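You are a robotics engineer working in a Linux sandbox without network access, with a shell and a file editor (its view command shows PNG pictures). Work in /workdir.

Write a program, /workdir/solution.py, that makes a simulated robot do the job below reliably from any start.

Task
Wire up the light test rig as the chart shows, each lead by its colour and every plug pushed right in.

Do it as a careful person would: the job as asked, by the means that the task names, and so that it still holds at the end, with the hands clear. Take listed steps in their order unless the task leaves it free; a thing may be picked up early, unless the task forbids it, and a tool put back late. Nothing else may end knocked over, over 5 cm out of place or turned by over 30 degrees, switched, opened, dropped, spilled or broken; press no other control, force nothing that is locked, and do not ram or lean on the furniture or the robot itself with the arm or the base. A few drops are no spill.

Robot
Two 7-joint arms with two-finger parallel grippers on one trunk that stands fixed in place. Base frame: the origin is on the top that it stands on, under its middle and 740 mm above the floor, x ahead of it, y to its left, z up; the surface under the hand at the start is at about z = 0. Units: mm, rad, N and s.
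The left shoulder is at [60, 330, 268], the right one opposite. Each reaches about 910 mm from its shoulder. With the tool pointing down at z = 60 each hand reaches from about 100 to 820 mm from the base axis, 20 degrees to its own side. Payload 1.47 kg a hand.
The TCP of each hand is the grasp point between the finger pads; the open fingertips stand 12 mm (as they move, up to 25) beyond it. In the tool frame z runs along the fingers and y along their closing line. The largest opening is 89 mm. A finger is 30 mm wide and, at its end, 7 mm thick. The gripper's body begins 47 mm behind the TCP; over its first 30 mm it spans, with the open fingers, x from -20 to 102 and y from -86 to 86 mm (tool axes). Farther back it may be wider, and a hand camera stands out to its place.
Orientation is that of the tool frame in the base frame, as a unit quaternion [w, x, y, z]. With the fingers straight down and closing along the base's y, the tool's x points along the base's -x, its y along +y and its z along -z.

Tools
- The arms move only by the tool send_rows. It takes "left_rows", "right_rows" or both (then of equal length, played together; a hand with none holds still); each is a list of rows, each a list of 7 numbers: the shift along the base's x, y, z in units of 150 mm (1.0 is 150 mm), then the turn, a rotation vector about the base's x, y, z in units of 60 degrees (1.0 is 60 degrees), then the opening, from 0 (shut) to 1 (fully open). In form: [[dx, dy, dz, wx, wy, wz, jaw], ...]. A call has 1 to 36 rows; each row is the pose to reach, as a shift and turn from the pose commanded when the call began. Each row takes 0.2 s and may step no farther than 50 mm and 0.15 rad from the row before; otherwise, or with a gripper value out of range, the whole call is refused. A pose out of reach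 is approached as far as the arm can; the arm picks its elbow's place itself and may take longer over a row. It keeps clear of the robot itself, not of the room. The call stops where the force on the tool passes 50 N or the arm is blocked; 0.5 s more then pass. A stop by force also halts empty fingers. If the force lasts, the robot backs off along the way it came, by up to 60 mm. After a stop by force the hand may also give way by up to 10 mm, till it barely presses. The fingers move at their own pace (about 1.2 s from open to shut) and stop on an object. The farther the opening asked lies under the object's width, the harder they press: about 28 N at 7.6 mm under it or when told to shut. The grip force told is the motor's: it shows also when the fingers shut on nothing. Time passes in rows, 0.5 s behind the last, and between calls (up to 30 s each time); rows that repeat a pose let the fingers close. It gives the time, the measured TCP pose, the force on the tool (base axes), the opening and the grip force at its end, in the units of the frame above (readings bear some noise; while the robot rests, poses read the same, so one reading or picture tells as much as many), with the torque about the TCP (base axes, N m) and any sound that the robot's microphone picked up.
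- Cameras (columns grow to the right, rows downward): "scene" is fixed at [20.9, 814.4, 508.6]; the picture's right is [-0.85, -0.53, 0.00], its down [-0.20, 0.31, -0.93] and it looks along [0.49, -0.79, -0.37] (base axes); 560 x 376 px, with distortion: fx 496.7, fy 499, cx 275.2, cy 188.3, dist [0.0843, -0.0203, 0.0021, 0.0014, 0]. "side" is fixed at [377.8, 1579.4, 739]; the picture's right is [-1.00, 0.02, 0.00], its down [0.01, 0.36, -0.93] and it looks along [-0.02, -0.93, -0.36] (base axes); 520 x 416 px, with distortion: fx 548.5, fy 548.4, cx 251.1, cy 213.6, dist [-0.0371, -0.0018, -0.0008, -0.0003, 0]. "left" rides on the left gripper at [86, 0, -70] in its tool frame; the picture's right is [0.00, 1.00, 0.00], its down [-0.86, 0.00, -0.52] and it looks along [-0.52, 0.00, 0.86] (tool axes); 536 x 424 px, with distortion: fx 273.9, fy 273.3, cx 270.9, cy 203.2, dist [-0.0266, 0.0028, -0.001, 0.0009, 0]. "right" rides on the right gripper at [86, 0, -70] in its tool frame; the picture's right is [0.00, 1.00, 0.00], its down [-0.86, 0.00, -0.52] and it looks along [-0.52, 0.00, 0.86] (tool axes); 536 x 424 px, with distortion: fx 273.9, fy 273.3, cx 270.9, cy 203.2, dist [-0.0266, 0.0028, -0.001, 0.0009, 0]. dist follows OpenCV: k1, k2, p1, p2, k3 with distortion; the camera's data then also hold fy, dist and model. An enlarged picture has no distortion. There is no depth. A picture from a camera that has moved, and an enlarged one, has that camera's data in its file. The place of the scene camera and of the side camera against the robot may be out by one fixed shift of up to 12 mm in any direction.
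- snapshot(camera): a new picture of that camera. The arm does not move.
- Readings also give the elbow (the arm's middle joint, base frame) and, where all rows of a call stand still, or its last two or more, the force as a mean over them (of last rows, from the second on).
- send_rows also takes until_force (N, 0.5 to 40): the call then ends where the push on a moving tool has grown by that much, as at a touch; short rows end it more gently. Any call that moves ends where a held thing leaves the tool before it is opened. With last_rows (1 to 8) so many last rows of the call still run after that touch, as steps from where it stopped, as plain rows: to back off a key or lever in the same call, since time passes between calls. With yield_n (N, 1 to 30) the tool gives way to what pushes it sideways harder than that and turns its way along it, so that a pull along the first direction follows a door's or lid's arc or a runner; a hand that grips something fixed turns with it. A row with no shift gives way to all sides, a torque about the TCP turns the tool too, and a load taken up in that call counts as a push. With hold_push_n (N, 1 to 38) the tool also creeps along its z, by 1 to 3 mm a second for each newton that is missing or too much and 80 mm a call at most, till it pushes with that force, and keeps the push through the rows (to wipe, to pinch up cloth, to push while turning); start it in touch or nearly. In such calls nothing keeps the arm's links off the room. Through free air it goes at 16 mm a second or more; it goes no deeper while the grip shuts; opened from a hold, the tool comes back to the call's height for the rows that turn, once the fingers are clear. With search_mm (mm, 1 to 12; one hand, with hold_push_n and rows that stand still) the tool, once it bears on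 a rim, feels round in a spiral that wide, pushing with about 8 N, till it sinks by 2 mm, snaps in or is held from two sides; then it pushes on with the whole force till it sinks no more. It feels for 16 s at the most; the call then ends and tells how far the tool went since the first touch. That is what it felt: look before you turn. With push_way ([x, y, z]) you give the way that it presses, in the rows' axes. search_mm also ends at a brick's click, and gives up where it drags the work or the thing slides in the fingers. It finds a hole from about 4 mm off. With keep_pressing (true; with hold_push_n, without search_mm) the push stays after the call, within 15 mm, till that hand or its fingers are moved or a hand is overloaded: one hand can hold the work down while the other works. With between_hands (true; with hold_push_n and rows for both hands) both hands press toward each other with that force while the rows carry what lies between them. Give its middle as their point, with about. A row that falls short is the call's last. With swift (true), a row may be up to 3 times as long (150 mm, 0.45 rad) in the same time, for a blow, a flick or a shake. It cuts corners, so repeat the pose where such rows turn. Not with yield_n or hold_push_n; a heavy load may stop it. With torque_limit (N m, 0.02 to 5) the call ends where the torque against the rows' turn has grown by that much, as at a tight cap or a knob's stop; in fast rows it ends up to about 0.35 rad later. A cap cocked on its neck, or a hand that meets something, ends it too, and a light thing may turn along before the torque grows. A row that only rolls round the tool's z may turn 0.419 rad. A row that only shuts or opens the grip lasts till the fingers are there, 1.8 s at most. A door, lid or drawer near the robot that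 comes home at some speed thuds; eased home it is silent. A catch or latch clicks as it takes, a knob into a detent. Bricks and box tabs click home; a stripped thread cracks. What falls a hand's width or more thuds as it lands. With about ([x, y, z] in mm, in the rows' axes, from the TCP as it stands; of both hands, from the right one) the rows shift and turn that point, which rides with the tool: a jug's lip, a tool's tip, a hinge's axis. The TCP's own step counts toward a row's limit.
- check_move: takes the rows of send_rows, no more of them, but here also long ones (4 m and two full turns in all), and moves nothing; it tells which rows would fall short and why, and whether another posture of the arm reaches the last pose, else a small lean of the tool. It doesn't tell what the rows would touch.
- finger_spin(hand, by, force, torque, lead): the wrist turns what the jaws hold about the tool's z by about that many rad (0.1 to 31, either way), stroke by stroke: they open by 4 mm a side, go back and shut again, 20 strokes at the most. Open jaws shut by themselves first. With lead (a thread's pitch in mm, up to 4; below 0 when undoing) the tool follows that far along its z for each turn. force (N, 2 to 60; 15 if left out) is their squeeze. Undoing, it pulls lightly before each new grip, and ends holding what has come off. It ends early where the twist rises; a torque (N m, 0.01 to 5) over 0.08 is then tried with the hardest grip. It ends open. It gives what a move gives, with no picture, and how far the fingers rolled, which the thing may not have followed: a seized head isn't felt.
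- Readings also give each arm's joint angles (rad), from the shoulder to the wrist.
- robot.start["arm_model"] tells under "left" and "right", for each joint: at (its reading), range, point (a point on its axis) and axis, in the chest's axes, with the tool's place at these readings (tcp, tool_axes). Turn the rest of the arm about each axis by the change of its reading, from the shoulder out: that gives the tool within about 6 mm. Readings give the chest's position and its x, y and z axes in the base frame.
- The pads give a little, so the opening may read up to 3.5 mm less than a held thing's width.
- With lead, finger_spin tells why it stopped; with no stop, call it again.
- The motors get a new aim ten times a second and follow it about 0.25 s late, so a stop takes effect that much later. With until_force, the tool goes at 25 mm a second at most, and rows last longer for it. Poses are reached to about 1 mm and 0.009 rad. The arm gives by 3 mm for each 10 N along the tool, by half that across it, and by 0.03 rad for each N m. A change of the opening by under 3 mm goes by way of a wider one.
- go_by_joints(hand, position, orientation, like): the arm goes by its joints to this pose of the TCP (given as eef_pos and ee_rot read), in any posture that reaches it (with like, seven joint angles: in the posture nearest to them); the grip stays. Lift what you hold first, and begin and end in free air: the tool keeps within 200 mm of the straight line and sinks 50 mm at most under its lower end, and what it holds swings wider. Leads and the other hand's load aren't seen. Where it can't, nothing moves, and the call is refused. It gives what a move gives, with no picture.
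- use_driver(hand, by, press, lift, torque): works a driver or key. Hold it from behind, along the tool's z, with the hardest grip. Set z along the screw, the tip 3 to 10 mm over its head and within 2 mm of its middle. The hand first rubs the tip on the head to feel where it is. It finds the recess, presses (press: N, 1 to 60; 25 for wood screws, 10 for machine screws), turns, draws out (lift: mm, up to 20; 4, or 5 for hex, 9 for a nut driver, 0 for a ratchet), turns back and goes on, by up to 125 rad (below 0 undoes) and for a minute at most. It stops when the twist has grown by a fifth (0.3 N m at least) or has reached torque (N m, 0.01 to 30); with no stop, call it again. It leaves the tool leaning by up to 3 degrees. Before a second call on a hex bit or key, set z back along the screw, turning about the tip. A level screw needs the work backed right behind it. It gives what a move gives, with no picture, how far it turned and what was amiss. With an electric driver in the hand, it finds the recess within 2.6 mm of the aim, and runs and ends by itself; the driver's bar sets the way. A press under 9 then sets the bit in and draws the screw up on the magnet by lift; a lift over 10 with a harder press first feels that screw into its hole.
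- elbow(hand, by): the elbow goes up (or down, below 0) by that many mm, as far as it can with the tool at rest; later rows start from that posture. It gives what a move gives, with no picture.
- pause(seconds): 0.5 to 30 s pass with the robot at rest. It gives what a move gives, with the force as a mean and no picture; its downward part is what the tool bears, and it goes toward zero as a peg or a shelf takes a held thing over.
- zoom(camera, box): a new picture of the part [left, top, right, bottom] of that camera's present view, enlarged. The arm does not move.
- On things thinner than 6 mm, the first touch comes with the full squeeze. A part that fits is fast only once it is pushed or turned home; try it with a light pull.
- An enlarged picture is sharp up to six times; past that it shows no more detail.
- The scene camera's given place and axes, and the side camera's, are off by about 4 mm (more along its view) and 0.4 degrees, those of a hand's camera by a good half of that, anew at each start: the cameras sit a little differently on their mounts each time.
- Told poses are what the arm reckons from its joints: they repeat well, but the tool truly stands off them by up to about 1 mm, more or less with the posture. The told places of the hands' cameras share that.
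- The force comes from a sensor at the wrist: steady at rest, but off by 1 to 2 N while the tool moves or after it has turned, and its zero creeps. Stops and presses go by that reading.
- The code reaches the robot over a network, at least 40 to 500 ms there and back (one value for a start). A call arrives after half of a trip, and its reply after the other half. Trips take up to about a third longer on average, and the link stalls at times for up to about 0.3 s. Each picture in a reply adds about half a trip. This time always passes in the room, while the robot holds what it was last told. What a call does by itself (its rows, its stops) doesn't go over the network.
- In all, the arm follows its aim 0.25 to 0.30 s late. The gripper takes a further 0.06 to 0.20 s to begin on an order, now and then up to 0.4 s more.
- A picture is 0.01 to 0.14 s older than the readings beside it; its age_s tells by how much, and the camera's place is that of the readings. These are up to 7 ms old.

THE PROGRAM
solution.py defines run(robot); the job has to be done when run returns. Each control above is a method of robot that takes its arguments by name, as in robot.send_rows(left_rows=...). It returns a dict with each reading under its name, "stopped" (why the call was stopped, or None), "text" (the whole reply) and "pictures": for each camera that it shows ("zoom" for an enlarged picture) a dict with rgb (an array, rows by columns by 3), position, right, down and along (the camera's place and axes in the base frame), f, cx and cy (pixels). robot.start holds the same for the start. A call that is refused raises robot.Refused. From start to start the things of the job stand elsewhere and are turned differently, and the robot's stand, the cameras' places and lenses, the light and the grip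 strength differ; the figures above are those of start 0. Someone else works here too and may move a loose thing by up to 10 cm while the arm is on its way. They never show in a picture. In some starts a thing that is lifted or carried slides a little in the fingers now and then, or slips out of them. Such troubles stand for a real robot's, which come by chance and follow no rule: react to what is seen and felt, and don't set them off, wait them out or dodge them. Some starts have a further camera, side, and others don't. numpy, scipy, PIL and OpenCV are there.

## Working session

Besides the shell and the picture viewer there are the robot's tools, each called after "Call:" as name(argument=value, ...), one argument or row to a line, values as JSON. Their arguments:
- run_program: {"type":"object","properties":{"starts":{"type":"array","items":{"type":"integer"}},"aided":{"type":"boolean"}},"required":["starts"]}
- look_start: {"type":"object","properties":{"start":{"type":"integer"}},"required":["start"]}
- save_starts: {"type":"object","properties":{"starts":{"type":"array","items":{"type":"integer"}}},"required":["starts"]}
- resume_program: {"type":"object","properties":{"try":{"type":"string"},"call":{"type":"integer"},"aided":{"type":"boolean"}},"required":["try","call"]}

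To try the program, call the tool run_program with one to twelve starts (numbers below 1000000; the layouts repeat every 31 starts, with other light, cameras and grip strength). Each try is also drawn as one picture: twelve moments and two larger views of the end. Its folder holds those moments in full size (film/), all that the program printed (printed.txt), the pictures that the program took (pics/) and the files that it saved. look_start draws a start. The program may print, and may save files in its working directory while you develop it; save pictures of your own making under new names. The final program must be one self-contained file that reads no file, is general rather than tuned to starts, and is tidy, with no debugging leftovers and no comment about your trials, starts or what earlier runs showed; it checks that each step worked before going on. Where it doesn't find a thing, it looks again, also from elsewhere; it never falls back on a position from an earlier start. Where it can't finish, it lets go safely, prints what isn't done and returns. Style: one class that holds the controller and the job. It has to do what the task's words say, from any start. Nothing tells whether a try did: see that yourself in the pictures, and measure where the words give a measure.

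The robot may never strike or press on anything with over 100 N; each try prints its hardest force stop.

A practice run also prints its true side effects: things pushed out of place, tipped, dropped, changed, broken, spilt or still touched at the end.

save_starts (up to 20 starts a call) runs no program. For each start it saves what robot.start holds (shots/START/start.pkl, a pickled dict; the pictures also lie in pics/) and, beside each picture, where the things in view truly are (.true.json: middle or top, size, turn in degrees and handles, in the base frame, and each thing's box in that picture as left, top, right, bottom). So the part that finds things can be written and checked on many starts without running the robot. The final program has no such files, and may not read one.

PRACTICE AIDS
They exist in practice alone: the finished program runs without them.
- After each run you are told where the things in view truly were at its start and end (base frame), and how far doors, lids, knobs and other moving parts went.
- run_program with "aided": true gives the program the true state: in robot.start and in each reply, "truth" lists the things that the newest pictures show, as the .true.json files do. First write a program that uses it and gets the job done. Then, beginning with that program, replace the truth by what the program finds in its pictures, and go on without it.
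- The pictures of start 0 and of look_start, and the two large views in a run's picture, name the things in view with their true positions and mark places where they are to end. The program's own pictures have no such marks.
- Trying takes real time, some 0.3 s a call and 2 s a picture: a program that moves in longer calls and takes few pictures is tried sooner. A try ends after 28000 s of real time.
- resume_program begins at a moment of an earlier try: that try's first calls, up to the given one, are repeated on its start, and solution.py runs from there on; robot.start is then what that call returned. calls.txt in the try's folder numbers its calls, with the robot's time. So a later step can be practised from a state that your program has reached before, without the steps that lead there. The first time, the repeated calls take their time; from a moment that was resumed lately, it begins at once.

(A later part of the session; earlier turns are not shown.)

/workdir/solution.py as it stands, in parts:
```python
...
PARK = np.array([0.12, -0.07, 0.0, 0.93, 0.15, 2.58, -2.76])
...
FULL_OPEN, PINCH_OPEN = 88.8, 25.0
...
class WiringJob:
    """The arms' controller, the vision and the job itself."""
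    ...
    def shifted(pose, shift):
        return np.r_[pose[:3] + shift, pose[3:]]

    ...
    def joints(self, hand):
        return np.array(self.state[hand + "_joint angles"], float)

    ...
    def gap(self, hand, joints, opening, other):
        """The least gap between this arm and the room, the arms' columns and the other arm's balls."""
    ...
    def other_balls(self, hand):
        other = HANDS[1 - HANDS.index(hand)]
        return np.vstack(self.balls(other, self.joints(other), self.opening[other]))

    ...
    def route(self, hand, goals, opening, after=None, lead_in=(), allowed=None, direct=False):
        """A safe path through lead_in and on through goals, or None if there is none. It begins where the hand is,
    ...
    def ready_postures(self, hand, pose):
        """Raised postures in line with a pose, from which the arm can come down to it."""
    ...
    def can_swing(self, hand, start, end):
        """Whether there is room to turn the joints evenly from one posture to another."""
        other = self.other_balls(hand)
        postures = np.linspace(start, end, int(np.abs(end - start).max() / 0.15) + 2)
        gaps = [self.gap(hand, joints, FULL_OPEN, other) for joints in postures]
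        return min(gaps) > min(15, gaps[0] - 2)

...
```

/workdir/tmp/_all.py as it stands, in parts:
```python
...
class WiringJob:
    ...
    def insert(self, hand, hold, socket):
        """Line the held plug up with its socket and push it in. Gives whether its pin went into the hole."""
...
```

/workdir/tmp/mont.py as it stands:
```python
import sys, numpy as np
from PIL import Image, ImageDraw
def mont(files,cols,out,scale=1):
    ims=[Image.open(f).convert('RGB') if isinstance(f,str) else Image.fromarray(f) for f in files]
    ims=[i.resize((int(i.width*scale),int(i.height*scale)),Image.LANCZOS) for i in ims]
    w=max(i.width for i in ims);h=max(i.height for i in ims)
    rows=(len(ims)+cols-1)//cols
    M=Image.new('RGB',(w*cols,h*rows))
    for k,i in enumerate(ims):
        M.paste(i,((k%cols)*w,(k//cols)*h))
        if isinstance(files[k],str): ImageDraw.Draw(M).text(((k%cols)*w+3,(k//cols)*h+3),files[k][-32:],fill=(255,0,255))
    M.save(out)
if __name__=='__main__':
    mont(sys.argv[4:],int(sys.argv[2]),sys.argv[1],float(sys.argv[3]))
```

View /workdir/tmp/a.png

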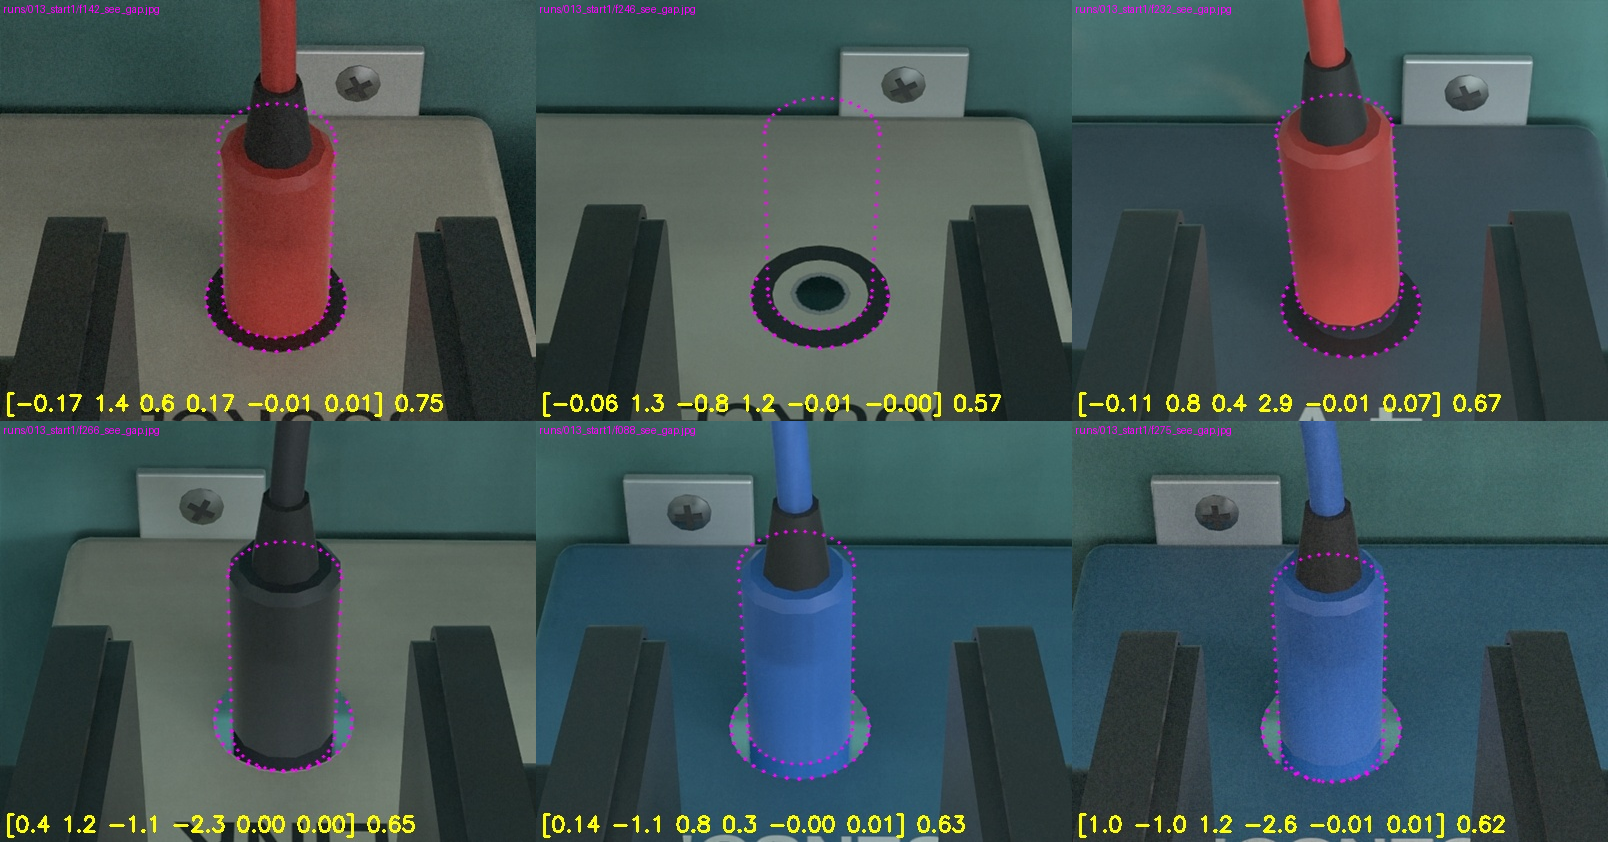

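```bash
cd /workdir && python3 tmp/mont.py tmp/a.png 3 1.0 runs/013_start1/v027.png runs/013_start1/v110.png runs/013_start1/v165.png runs/013_start1/v196.png runs/013_start1/v200.png runs/013_start1/v210.png; python3 dev/sum.py 013 0 5 12 14 | cut -c1-330
```

```text
== 013_start0
#27 plan left red [223 -177 6] [224 -184 7 95 6 0] 1 23 S0.67 H[-1.6 0.2 -0.8 -1.8] 0.71 PT11.5(1.4 -1.4) G1:0.17/72
#46 clear right red [294 27 6] [299 75 4 -95 0 0] 48 0
#60 clear right red [161 209 6] [167 256 4 -88 0 0] 48 0 #64 SETBACK the arm fell short
#70 clear right red [161 209 6] [167 264 4 -87 0 0] 56 0 #74 SETBACK the arm fell short
#78 clear right red [161 209 6] [173 279 4 -143 0 0] 72 0 #82 SETBACK the arm fell short
#88 clear right red [161 209 6] [173 279 4 -142 0 0] 72 0 #92 SETBACK the arm fell short
#96 clear right red [161 209 6] [181 284 4 -156 0 0] 80 0
#112 plan right red [261 209 6] [254 211 7 -20 6 0] 3 14 S0.79 H[-0.4 1.1 -0.11 2.8] 0.68 PT12.6(-0.8 -1.2) G3:0.06/72
#133 plan left blue [363 -151 6] [362 -158 7 85 6 0] 9 19 S0.66 H[-1.0 0.5 0.07 -1.2] 0.74 PT17.7(-0.9 -1.5) G9:-2.6/65
#152 plan left blue [390 -188 6] [388 -195 7 75 6 0] 8 24 S0.70 H[-0.3 0.6 -0.7 -0.6] 0.73 PT17.8(2.2 -1.4) G8:0.2/64
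#171 plan right black [229 -50 6] [226 -43 7 -65 6 0] 10 18 S0.58 H[-0.3 0.8 -0.7 0.3] 0.64 PT15.9(-0.3 -1.3) G10:-2.6/62
#190 plan right black [300 -35 6] [297 -28 7 -65 6 0] 5 17 S0.61 H[-0.3 0.2 -0.05 -0.17] 0.63 PT16.4(0.8 -0.9) G5:-2.5/66
#211 clear left yellow [281 126 6] [250 89 4 47 0 0] 48 0
#225 plan right yellow [285 120 6] [279 115 7 40 6 0] 6 15 S0.74 H[-0.4 -0.19 -0.5 -8.3] 0.74
#242 plan left yellow [363 -74 6] [355 -74 7 -0 6 0] 6 10 S0.79 H[0.8 0.15 -0.4 0.07] 0.80 PT12.5(2.1 -2.6) G6:0.2/75
#262 plan left yellow [226 113 6] [227 106 7 100 6 0] 4 22 S0.81 H[-1.8 0.05 -0.3 -1.1] 0.69 PT12.4(-0.5 -1.4) G4:0.02/76 G1:0.02/74 G3:0.06/73 G4:-0.08/76 G5:-2.5/65 G6:0.18/75 G8:0.3/63 G9:-2.7/64 G10:-0.15/64 
 t=584.7 (995
== 013_start5
#27 plan left red [136 -52 6] [138 -58 7 110 6 0] 1 24 S0.65 H[0.3 0.09 -0.12 -0.3] 0.72 PT12.9(1.5 -1.0) G1:0.06/72
#46 plan right red [200 90 6] [199 97 7 -85 6 0] 3 19 S0.82 H[-1.1 -0.3 -0.2 -0.01] 0.68 PT12.2(0.5 -0.06) G3:-0.02/74
#65 plan left blue [255 -13 6] [258 -19 7 115 6 0] 9 24 S0.58 H[1.1 0.5 -0.2 -0.3] 0.73 PT18.1(-0.20 -2.1) G9:0.2/62
#86 plan left blue [280 -29 6] [278 -36 7 80 6 0] 8 19 S0.55 H[0.4 0.02 -0.3 -0.12] 0.68 PT17.0(-0.2 -0.8) G8:0.4/64
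#107 plan right yellow [261 88 6] [261 95 7 -90 6 0] 4 20 S0.83 H[-1.0 0.5 0.04 -0.7] 0.70 PT12.6(0.9 -1.2) G4:0.03/76
#127 plan right yellow [302 85 6] [297 91 7 -55 6 0] 6 21 S0.77 H[-0.3 0.6 0.14 -0.3] 0.75 PT13.4(-1.2 -1.1) G6:-0.15/74
#146 plan right black [121 140 6] [124 146 7 -115 6 0] 10 31 S0.51 H[0.11 0.5 -0.5 -0.4] 0.70 PT17.7(-1.0 -2.3) G10:-2.7/64
#165 plan right black [190 126 6] [185 120 7 55 6 0] 5 15 S0.63 H[-1.1 0.07 0.00 -0.9] 0.65 PT17.5(-2.1 -2.5) G5:-2.5/62 G1:0.2/72 G3:0.11/73 G4:0.06/75 G5:-2.8/59 G6:-0.2/75 G8:0.2/63 G9:-2.6/63 #213 SETBACK no safe way for the right arm #213 SETBACK no safe way for the right arm #213 SETBACK no safe way for the right arm #213 
 t=360.4 (656
== 013_start12
#27 plan left red [302 -5 6] [302 -12 7 90 6 0] 1 20 S0.67 H[1.2 -0.5 -0.03 -0.6] 0.70 PT12.9(-1.4 -1.1) G1:0.17/72
#46 clear right red [354 100 6] [322 174 4 -60 0 0] 80 0
#62 clear right red [183 166 6] [198 236 4 -89 0 0] 72 0 #67 SETBACK the fingers did not close on the red lead
#71 clear left blue [401 -124 6] [401 -131 11 95 0 -15] 7 0
#87 clear right red [182 166 6] [198 237 4 90 0 0] 72 0 #92 SETBACK the fingers did not close on the red lead
#96 clear right red [182 167 6] [198 237 4 90 0 0] 72 0 #101 SETBACK the fingers did not close on the red lead
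#107 plan left blue [367 -81 6] [360 -83 7 15 6 0] 8 10 S0.63 H[0.4 0.2 -0.4 -0.8] 0.71 PT16.3(-0.9 -0.17) G8:0.6/69
#130 clear left blue [431 -114 6] [393 -143 4 30 0 0] 48 0
#147 clear right red [183 166 6] [198 244 4 -89 0 0] 80 0 #152 SETBACK the fingers did not close on the red lead
#156 plan left blue [347 -99 6] [342 -103 7 40 6 0] 9 13 S0.59 H[0.4 -0.2 -0.15 -0.4] 0.74 PT17.6(-0.9 -1.1) G9:-2.6/64
#175 clear right red [182 166 6] [198 245 4 90 0 0] 80 0 #180 SETBACK the fingers did not close on the red lead
#184 plan left yellow [363 194 6] [356 193 7 5 6 0] 4 11 S0.79 H[0.3 0.3 -0.2 -0.8] 0.70 PT12.5(-0.7 -1.1) G4:0.2/76
#207 plan left yellow [398 147 6] [395 140 8 70 3 -5] 6 32 S0.72 H[0.3 0.02 -0.18 -1.5] 0.77 PT12.6(-0.8 -1.3) G6:0.2/76
#230 clear right red [183 165 6] [198 251 4 -90 0 0] 88 0
#247 clear right red [246 193 6] [201 249 4 143 0 0] 72 0 #252 SETBACK the fingers did not close on the red lead
#259 clear right red [246 193 6] [201 249 4 142 0 0] 72 0 #264 SETBACK the fingers did not close on the red lead
#273 clear right red [246 193 6] [201 249 4 143 0 0] 72 0 #278 SETBACK the fingers did not close on the red lead
#287 clear right red [246 193 6] [201 249 4 143 0 0] 72 0
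#304 plan right red [314 192 6] [307 190 7 10 6 0] 3 12 S0.80 H[1.2 -0.5 -0.8 5.3] 0.69 PT13.1(-1.1 -1.1) G3:0.06/74
#327 plan right black [186 118 6] [188 125 7 -105 6 0] 10 22 S0.51 H[2.6 0.3 0.7 -0.5] 0.62 PT17.2(-0.02 -0.9) G10:-2.5/63
#350 plan left black [251 108 6] [249 101 7 70 6 0] 5 17 S0.60 H[0.2 0.3 -0.13 -0.6] 0.68 PT17.1(-0.4 -1.9) G5:-2.5/64 G1:1.1/73 G1:0.3/74 G3:0.15/73 G4:0.5/73 G5:-2.6/63 G6:0.2/76 G8:0.6/70 G9:-2.5/65 G10:0.00/64 
 t=867.2 (1294
== 013_start14
#30 plan left red [166 40 6] [161 34 7 55 6 0] 1 25 S0.67 H[0.15 0.4 -0.4 -0.3] 0.71 PT11.6(1.3 -0.8) G1:0.13/73
#52 plan left blue [393 -43 6] [394 -50 9 110 1 -10] 9 44 S0.65 H[0.8 0.15 0.09 0.07] 0.73 PT16.9(-0.8 -0.7) G9:-2.7/63
#76 plan right red [266 141 6] [267 148 7 -100 6 0] 3 21 #79 SETBACK no room for the fingers beside the red plug
#83 clear left blue [423 -35 6] [387 -140 4 70 0 0] 112 0
#99 plan left blue [254 -143 6] [259 -147 7 140 6 0] 8 26 S0.65 H[0.9 0.4 -0.4 -2.3] 0.72 PT15.4(1.2 -0.6) G8:0.4/62
#118 plan right yellow [359 130 6] [358 137 7 -85 6 0] 4 19 S0.83 H[1.5 -0.13 -0.01 0.2] 0.69 PT12.9(1.6 -1.3) G4:0.3/74
#137 plan right yellow [398 130 6] [393 135 7 -55 6 0] 6 19 S0.77 H[-0.01 -0.4 0.3 -0.3] 0.73 PT12.8(-1.0 -1.0) G6:0.3/74
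#158 clear left black [247 187 6] [273 242 4 -105 0 0] 64 0 !!#165[-0.10 -0.8 0.6 3.0 0.6 0.9 1.6] ['stopped in row 8 (left hand): the held thing left the tool; the commanded pose is now the measured one'] #165 SETBACK stopped in row 8 (left hand): the held thing left the tool; the commanded pose is now the measured one
#171 plan right black [248 180 6] [248 187 7 -90 6 0] 10 26 S0.53 H[0.8 0.03 0.5 0.2] 0.64 PT17.8(-1.0 -1.8) G10:-2.8/63
#190 plan left black [308 176 6] [304 170 7 50 6 0] 5 15 S0.60 H[-0.2 0.12 -0.17 -0.08] 0.60 PT17.3(-0.8 -1.2) G5:0.07/64
#209 plan right red [308 212 6] [306 218 7 -75 6 0] 3 18 S0.77 H[-0.20 0.3 -0.08 0.2] 0.68 PT11.1(1.2 0.4) G3:0.04/74 G1:0.09/74 G3:-0.09/74 G4:0.14/74 G5:-2.6/64 G6:-0.4/75 G8:0.5/62 G9:-2.6/62 G10:-2.6/64 
 t=441.1 (808
```

View /workdir/tmp/a.png

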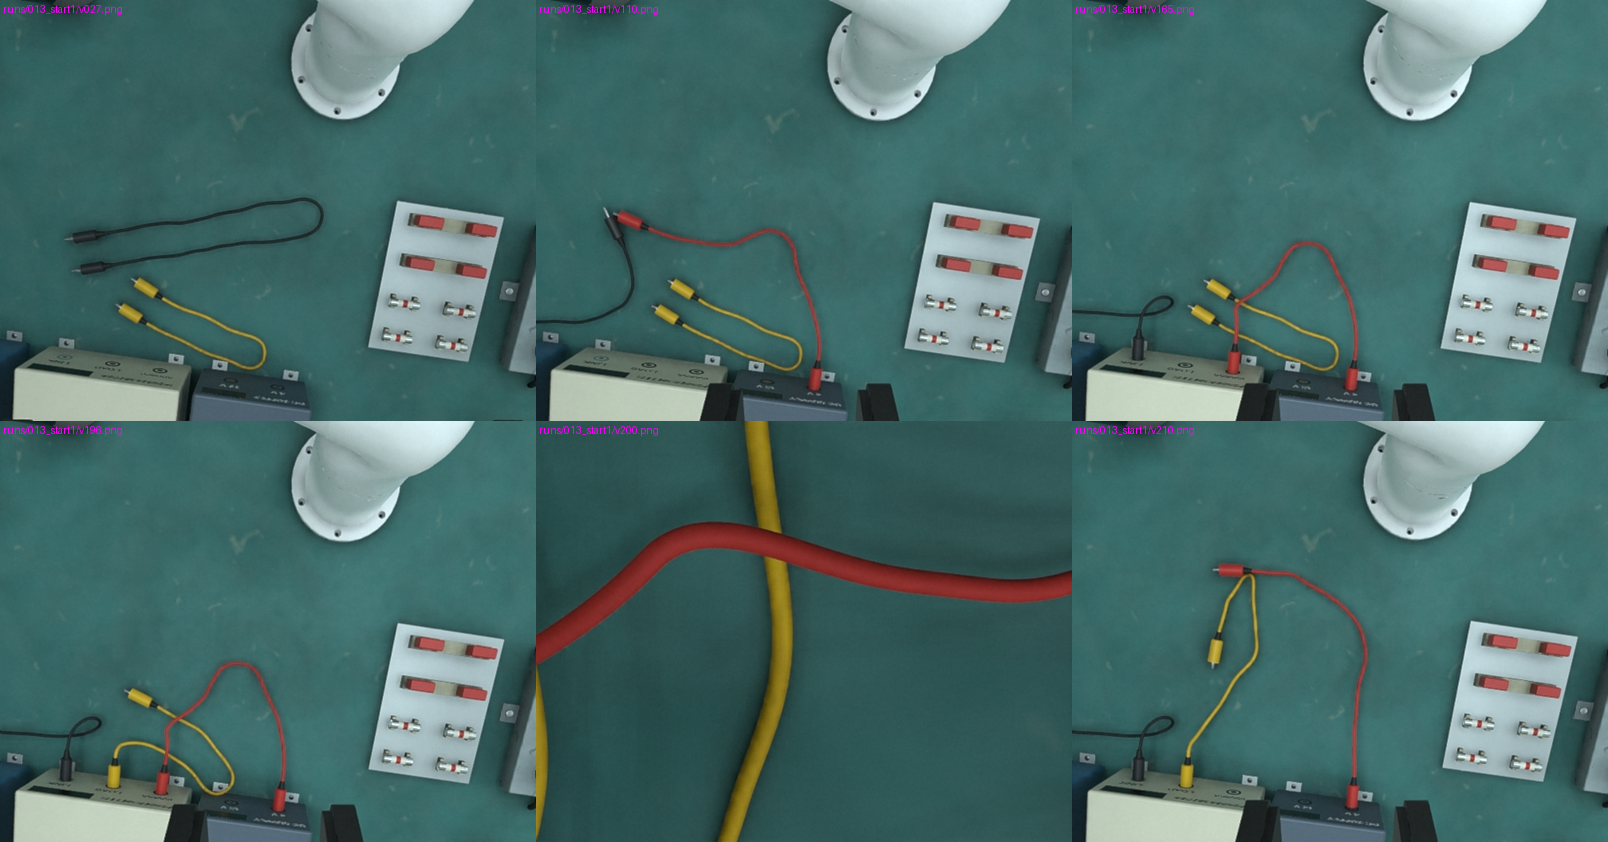

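```bash
cd /workdir && python3 tmp/mont.py tmp/a.png 4 0.75 runs/013_start0/v045.png runs/013_start0/v059.png runs/013_start0/v111.png runs/013_start0/v210.png runs/013_start12/v045.png runs/013_start12/v061.png runs/013_start12/v065.png runs/013_start12/v246.png runs/013_start12/v250.png runs/013_start14/v079.png runs/013_start1/v169.png runs/013_start14/v157.png; sed -n '/^#61 /,/^#68 /p' runs/013_start0/log.txt | cut -c1-300;  sed -n '/^#63 /,/^#68 /p;/^#249 /,/^#253 /p' runs/013_start12/log.txt | cut -c1-300; sed -n '/^#205 /,/^#213 /p' runs/013_start5/log.txt | cut -c1-300; grep "face" runs/013_start5/log.txt
```

```text
#61 t=102.1 (186) right swing<pinch_cable<clear n=0 [122.8 10.0 548.7 -88.9 0.00 0.16] F[0.6 3.3 -1.3] w25.6 q[1.3 -0.10 0.10 1.1 0.00 2.1 -0.20] 
#62 t=105.1 (189) right pinch_cable<clear n=12 [167.9 256.8 104.6 -88.9 0.00 0.16] F[0.8 2.9 -0.9] w20.0 q[1.3 0.5 0.10 1.6 -0.00 1.0 -0.20] 
#63 zoom right pinch_cable<clear 
#64 t=106.3 (191) right lower_onto<pinch_cable<clear n=3 [167.0 256.8 89.7 -88.8 -0.16 0.3] F[0.5 3.0 -1.2] w20.0 q 
   * SETBACK the arm fell short
#65 t=109.4 (193) right park<let_go n=12 [121.2 10.2 548.0 -88.9 0.16 -0.16] F[0.9 3.6 -1.8] w20.0 q[1.2 -0.10 0.10 1.1 0.00 2.1 -0.20] 
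#66 t=113.1 (197) right swing<park<let_go n=0 [288.4 -271.3 571.2 -8.4 -18.0 0.07] F[0.6 1.1 -0.3] w20.0 q[0.3 -0.10 -0.20 0.9 0.10 2.6 -2.7] 
#67 zoom left survey_bench 
#68 t=114.9 (200) right swing<survey_bench n=0 [288.2 -271.3 571.3 -8.4 -18.0 -0.05] F[0.20 0.8 -0.5] w20.0 q[0.3 -0.10 -0.20 0.9 0.10 2.6 -2.7] 
#63 t=122.2 (192) right swing<pinch_cable<clear n=0 [141.6 6.1 548.8 -90.2 -0.16 -0.00] F[-1.3 -1.6 -1.6] w25.3 q[1.2 -0.10 0.10 1.1 0.00 2.1 -0.20] 
#64 t=125.5 (195) right pinch_cable<clear n=12 [197.6 235.8 104.0 -90.2 -0.08 -0.08] F[-1.6 -1.6 -2.1] w20.0 q[1.3 0.5 0.10 1.7 -0.00 1.0 -0.20] 
#65 zoom right pinch_cable<clear 
#66 t=127.5 (198) right lower_onto<pinch_cable<clear n=3 [197.0 236.8 22.2 -90.2 -0.2 -0.08] F[-1.4 -1.8 -1.5] w20.0 q 
#67 t=129.5 (201) right lower_onto<pinch_cable<clear n=5 [197.5 236.6 10.2 -90.2 -0.16 -0.00] F[-0.4 -0.5 1.3] w20.0 q ['stopped in row 5 (right hand): the force on the tool changed by as much as was asked; the commanded pose now l']
   * SETBACK the fingers did not close on the red lead
#68 t=133.7 (206) right park<let_go n=16 [140.8 4.8 549.0 -90.0 0.16 0.00] F[0.20 -0.10 0.10] w20.0 q[1.2 -0.10 0.10 1.1 0.00 2.1 -0.20] 
#249 t=518.3 (843) right pinch_cable<clear n=12 [200.8 249.6 105.2 143.2 0.11 0.04] F[-1.7 -2.0 -2.0] w20.5 q[1.2 0.5 0.10 1.6 -0.10 1.0 2.0] 
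#250 zoom right pinch_cable<clear 
#251 t=520.2 (846) right lower_onto<pinch_cable<clear n=3 [203.4 252.3 22.6 143.0 0.11 0.04] F[-1.6 -2.4 -1.9] w20.5 q 
#252 t=522.3 (849) right lower_onto<pinch_cable<clear n=5 [203.1 252.9 8.9 143.2 0.04 -0.11] F[-0.20 -0.20 0.7] w20.5 q ['stopped in row 5 (right hand): the force on the tool changed by as much as was asked; the commanded pose now l']
   * SETBACK the fingers did not close on the red lead
#253 t=526.4 (854) right park<let_go n=16 [142.3 5.0 548.4 143.2 0.18 -0.18] F[0.10 0.20 -0.3] w20.5 q[1.1 -0.10 0.20 1.1 0.00 2.1 2.0] 
#205 t=352.9 (642) left swing<park<inspect n=0 [288.8 271.5 571.2 8.5 -18.1 0.07] F[1.0 -3.2 -1.1] w24.8 q[0.3 -0.10 -0.20 0.9 0.10 2.6 -2.7] 
#206 t=354.4 (644) right inspect n=3 [320.1 -129.9 83.4 0.2 6.1 0.2] F[1.9 -1.3 0.5] w24.8 q 
#207 t=355.2 (645) right secure<inspect n=1 [319.9 -129.6 83.2 0.2 6.1 0.10] F[1.8 -1.1 0.6] w24.8 q 
#208 zoom right see_gap<secure<inspect [('blue plug', [343.0, -130.0, 42.0], 92.0, 89)]
   * gap 8 [-0.05 0.18 0.7 0.2 0.02 0.00] 0.63
#209 t=356.7 (650) left swing<park<inspect n=0 [288.8 271.3 571.2 8.5 -18.1 0.07] F[1.2 -3.3 -1.0] w24.8 q[0.3 -0.10 -0.20 0.9 0.10 2.6 -2.7] 
#210 t=358.1 (652) right inspect n=3 [318.9 -239.4 83.5 0.2 6.1 0.2] F[1.8 -1.0 0.8] w24.8 q 
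#211 t=358.9 (653) right secure<inspect n=1 [319.1 -239.2 83.6 0.2 6.1 0.10] F[1.8 -1.2 0.8] w24.8 q 
#212 zoom right see_gap<secure<inspect [('blue plug', [343.0, -240.0, 42.0], -88.0, 90)]
   * gap 9 [0.2 0.04 0.18 -2.6 0.00 0.00] 0.63
#213 t=360.4 (656) left swing<park<inspect n=0 [288.8 271.3 571.2 8.5 -18.1 0.07] F[0.9 -3.2 -1.1] w24.8 q[0.3 -0.10 -0.20 0.9 0.10 2.6 -2.7] 
#15 snapshot left snapshot<find_face 
#16 snapshot right snapshot<find_face 
   * face [351.0 1.5 0.00] 0.25 -530.34Traceback (most recent call last):
  File "/workdir/tmp/mont.py", line 14, in <module>
    mont(sys.argv[4:],int(sys.argv[2]),sys.argv[1],float(sys.argv[3]))
    ~~~~^^^^^^^^^^^^^^^^^^^^^^^^^^^^^^^^^^^^^^^^^^^^^^^^^^^^^^^^^^^^^^
  File "/workdir/tmp/mont.py", line 4, in mont
    ims=[Image.open(f).convert('RGB') if isinstance(f,str) else Image.fromarray(f) for f in files]
         ~~~~~~~~~~^^^
    fp = builtins.open(filename, "rb")
FileNotFoundError: [Errno 2] No such file or directory: 'runs/013_start12/v246.png'
```

View /workdir/tmp/a.png

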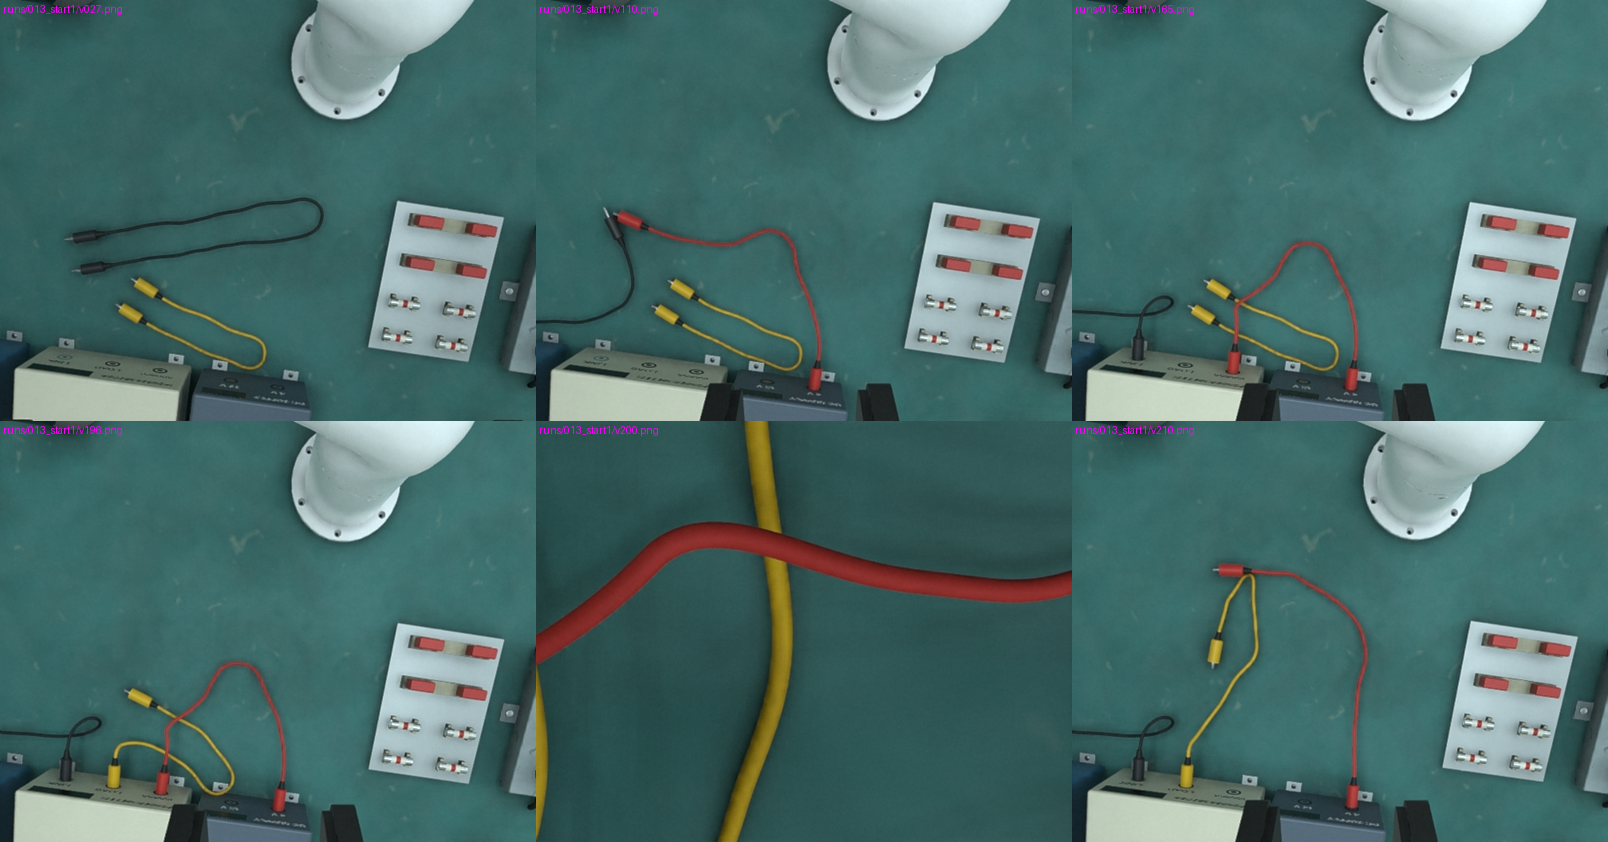

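```bash
cd /workdir && cat > dev/m.py <<'E'
# usage: m.py cols scale run:start:n ... ; n = picture number, or Ln / Rn = last left/right survey at or before n, Fn = overlay
import sys,glob,re,os
sys.path.insert(0,'/workdir/tmp'); from mont import mont
fs=[]
for a in sys.argv[3:]:
    r,s,ns=a.split(':'); d=f'/workdir/runs/{r}_start{s}'
    for n in ns.split(','):
        if n[0] in 'LR':
            c=[int(m) for m in re.findall(r'#(\d+) zoom %s survey'%('left' if n[0]=='L' else 'right'),open(d+'/log.txt').read()) if int(m)<=int(n[1:])]
            f=f'{d}/v{c[-1]:03d}.png'
        elif n[0]=='F': f=(glob.glob(f'{d}/f{int(n[1:]):03d}_*')+[''])[0]
        else: f=f'{d}/v{int(n):03d}.png'
        if os.path.exists(f): fs.append(f)
        else: print('missing',a,n)
mont(fs,int(sys.argv[1]),'/workdir/tmp/a.png',float(sys.argv[2]))
E
python3 dev/m.py 4 0.75 013:0:L46,L60,L112,L211 013:12:L46,L62,65,L247,250 013:14:79,L158 013:1:169
```

```text
(no output)
```

View /workdir/tmp/a.png

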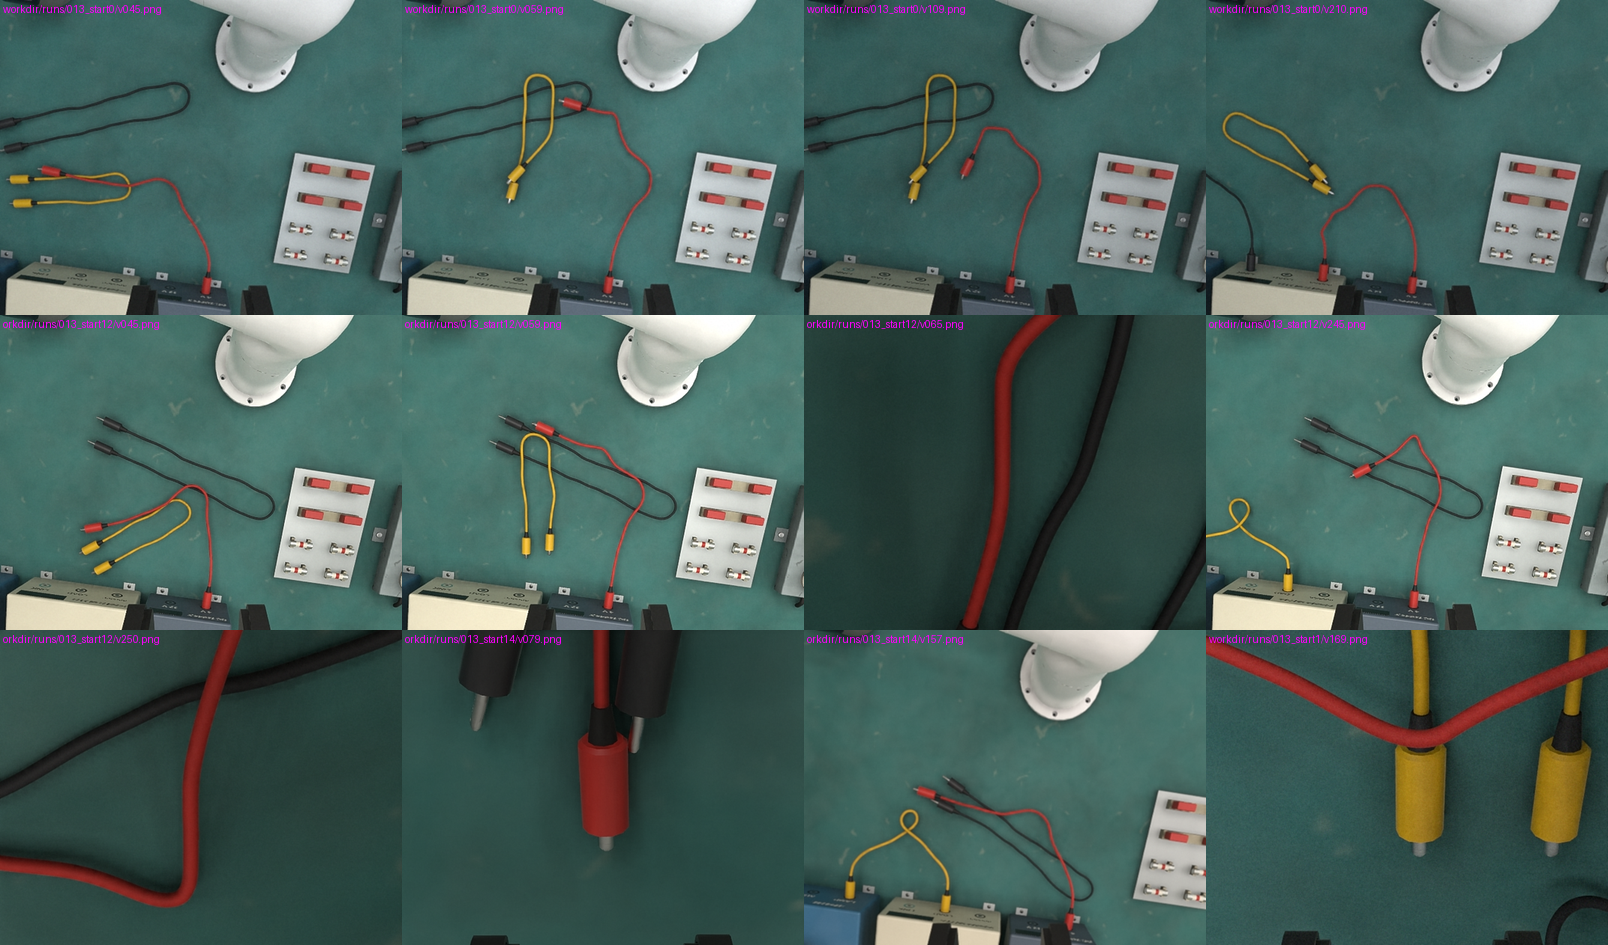

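```bash
cd /workdir && cat dev/load.py dev/ed.py dev/fake.py; cat > tmp/park5.py <<'E'
import sys; sys.path.insert(0,'/workdir'); sys.path.insert(0,'/workdir/dev')
import pickle, json, numpy as np, solution as S
from solution import *
m=[json.loads(l) for l in open('runs/013_start5/meta.jsonl')][-1]
keep,loc=pickle.load(open('runs/013_start5/s212.pkl','rb'))
j=S.WiringJob.__new__(S.WiringJob); j.__dict__.update(keep); j.state=m['state']
h='right'; print(j.joints(h), j.arms[h].limits, j.pose(h), j.gap(h,j.joints(h),25,j.other_balls(h)))
pose=j.pose(h)
exits=[r.end for r in j.ready_postures(h,pose)]+[j.shifted(pose,s) for s in ((-80,0,120),(0,0,120),(80,0,120))]
for e in exits:
    p=j.route(h,[e],25); print(e, p and (p.joints, j.can_swing(h,p.joints,PARK), np.round([j.gap(h,q,FULL_OPEN,j.other_balls(h)) for q in np.linspace(p.joints,PARK,12)])))
E
python3 tmp/park5.py; grep -h "lower_onto<pinch_cable" runs/013_start0/log.txt | cut -c1-120
```

```text
import sys, json, pickle, numpy as np, cv2
sys.path[:0]=['/workdir/tmp']
from mont import mont
import os
src=''.join(open(f'/workdir/dev/{p}.py').read() for p in ('p1','p2','p3','p4') if os.path.exists(f'/workdir/dev/{p}.py'))
open('/workdir/tmp/_all.py','w').write(src)
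exec(compile(src,'/workdir/tmp/_all.py','exec'))
def start(s): return pickle.load(open(f'/workdir/shots/{s}/start.pkl','rb'))
def job(s): return WiringJob(Item(start=start(s)))
def metas(run):
    out={}
    for l in open(f'/workdir/runs/{run}/meta.jsonl'):
        m=json.loads(l)
        for k in ('position','right','down','along'): m[k]=np.array(m[k])
        m['file']=f"/workdir/runs/{run}/v{m['n']:03d}.png"
        out[m['n']]=m
    return out
def view(j,m):
    m=dict(m); m['rgb']=cv2.imread(m['file'])[...,::-1].copy(); j.state=m['state']
    if 'lens' in m: j.lens_shift[m['cam']]=np.array(m['lens'])
    return j.view_of(m['cam'],m)
def rgb(im): return np.clip(np.exp(np.nan_to_num(im))-4,0,255).astype(np.uint8)
def draw(v,lines,scale=1,col=(255,0,255),im=None,gamma=1):
    if im is None:
        im=cv2.resize(rgb(v.image),None,fx=scale,fy=scale,interpolation=cv2.INTER_CUBIC)
        im=(255*(im/255)**gamma).astype(np.uint8)
    for l in lines:
        for p in (WiringJob.project(v,l)+.5)*scale-.5: cv2.circle(im,tuple(int(x) for x in np.rint(p*16)),16,col,-1,cv2.LINE_AA,4)
    return im
np.set_printoptions(precision=2,suppress=True,linewidth=170)
def rep(part, old, new, n=1):
    f=f'/workdir/dev/{part}.py'; s=open(f).read()
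    assert s.count(old)==n, (part, s.count(old), old)
    open(f,'w').write(s.replace(old,new))
def method(part, name, new):
    import re
    f=f'/workdir/dev/{part}.py'; s=open(f).read()
    m=re.search(r'(    @staticmethod\n)?    def '+name+r'\(.*?\n(?=\n    def |\n    @|\n    # ---|\n?\Z)', s, re.S)
    assert m, name
    open(f,'w').write(s[:m.start()]+new.lstrip('\n')+s[m.end()+(0 if new else 1):])
exec(open('/workdir/dev/load.py').read())
from lay import things
import time
SY=np.array([310,250,160,100,40,-60,-120,-180,-290,-350]); SC='red - red yellow black yellow - blue blue black'.split()
class Fake:
    class Refused(Exception): pass
    def __init__(s,n): s.start=start(n); s.st=dict(s.start); s.least=1e9; s.rows=0
    def put(s,h,q):
        tcp,ax=s.j.forward(h,q)[:2]; s.st=dict(s.st); s.st.update({h+'_joint angles':q,h+'_eef_pos':tcp,h+'_ee_rot':np.roll(Rotation.from_matrix(ax).as_quat(),1),'stopped':None}); return s.st
    def go_by_joints(s,hand,like,**k): return s.put(hand,np.array(like))
    def send_rows(s,**k):
        h='left' if 'left_rows' in k else 'right'; tcp,ax=s.j.aim[h]; q=s.j.joints(h)
        for r in np.array(k[h+'_rows']):
            q=s.j.inverse(h,q,s.j.pose_of(tcp+150*r[:3],Rotation.from_rotvec(60*r[3:6],degrees=True).as_matrix()@ax)); s.rows+=1
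        return s.put(h,q)
def layout(s):
    T=things(s); f=[t for t in T if 'fuse' in t['name']]
    face,shift=(round((max(t['centre'][0] for t in f)+82)/5)*5,round((min(t['centre'][1] for t in f)-454)/50)*50) if f and s!=7 else (455,0)
    plugs=[]
    for c in COLOURS:
        lead=[t for t in T if t['name']==c+' lead'][0]
        for t in T:
            if t['name']==c+' plug':
                p=np.array(t['centre']); e=min(np.array(lead['corners'])[[0,-1]],key=lambda e:np.linalg.norm(e-p))
                pp=[np.array(u['centre']) for u in T if u['name']==c+' plug']; d=np.cross(pp[0]-pp[1],UP); d*=np.sign(d@(p-lead['centre']))
                plugs.append(Item(colour=c,point=p,yaw=np.degrees(np.arctan2(d[1],d[0])),free=True,score=1))
    return face,shift,plugs
def world(s,face,shift,parked=True):
    r=Fake(s); j=r.j=WiringJob(r)
    for h in HANDS: j.park(h)
    j.face=Item(point=face*AHEAD,inward=AHEAD,along=LEFT,yaw=0,wall=-590+shift)
    if parked: known(j,face,shift)
    return j
def known(j,face,shift):
    j.sockets=[Item(point=np.array([face,y+shift,42.])) for y in SY]
    j.wiring=[Item(point=s.point,number=k+1,colour=c,seated=False) for k,(s,c) in enumerate(zip(j.sockets,SC)) if c!='-']
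[ 0.57 -0.59 -0.27  2.97 -0.29  0.66 -2.58] [[-3.05 -2.02 -3.05 -0.05 -3.05 -1.66 -3.05]
 [ 3.05  2.06  3.05  3.16  3.05  3.11  3.05]] [ 319.06 -239.16   83.61    0.23    6.07    0.1 ] 7.396215784197011
[ 382.06 -204.08  548.85   -9.67    0.08    0.05] None
[ 382.07 -204.13  548.85   52.39    0.08   -0.05] None
[ 347.97 -160.34  562.53  -10.82    8.68   -7.83] None
[ 347.99 -160.39  562.54   52.13   -2.94  -11.3 ] None
[ 386.68 -259.31  562.55   -9.41   -2.94   11.3 ] None
[ 386.7  -259.36  562.53   53.53    8.68    7.83] None
[ 239.06 -239.16  203.61    0.23    6.07    0.1 ] None
[ 319.06 -239.16  203.61    0.23    6.07    0.1 ] None
[ 399.06 -239.16  203.61    0.23    6.07    0.1 ] None
#50 t=74.3 (127) right lower_onto<pinch_cable<clear n=3 [297.9 74.8 21.7 -95.9 0.16 0.01] F[1.0 3.5 -1.0] w20.0 q 
#51 t=76.4 (129) right lower_onto<pinch_cable<clear n=5 [298.4 75.9 5.8 -95.9 -0.00 0.00] F[-0.4 0.00 0.4] w20.0 q ['sto
#64 t=106.3 (191) right lower_onto<pinch_cable<clear n=3 [167.0 256.8 89.7 -88.8 -0.16 0.3] F[0.5 3.0 -1.2] w20.0 q 
#74 t=129.7 (220) right lower_onto<pinch_cable<clear n=3 [167.6 264.0 101.3 -87.4 -0.00 0.00] F[0.6 3.5 -1.1] w20.0 q 
#82 t=153.7 (250) right lower_onto<pinch_cable<clear n=3 [173.4 279.6 104.5 -143.2 0.07 -0.14] F[0.9 4.6 -1.9] w20.0 q 
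#92 t=180.3 (276) right lower_onto<pinch_cable<clear n=3 [173.6 279.0 105.5 -142.6 0.04 0.11] F[1.0 4.5 -2.1] w20.0 q 
#100 t=205.2 (303) right lower_onto<pinch_cable<clear n=3 [179.9 287.1 23.1 -156.1 -0.06 0.2] F[1.2 4.4 -2.1] w20.0 q 
#101 t=207.8 (306) right lower_onto<pinch_cable<clear n=5 [180.5 287.1 5.7 -156.0 -0.09 0.14] F[-0.10 -0.5 2.0] w20.0 q 
#215 t=406.0 (743) left lower_onto<pinch_cable<clear n=3 [248.8 91.1 22.6 47.0 0.09 0.2] F[0.5 -0.20 0.4] w19.6 q 
#216 t=407.9 (746) left lower_onto<pinch_cable<clear n=5 [249.1 91.4 5.6 47.0 0.15 0.06] F[0.10 -0.20 -0.10] w19.6 q ['s
```

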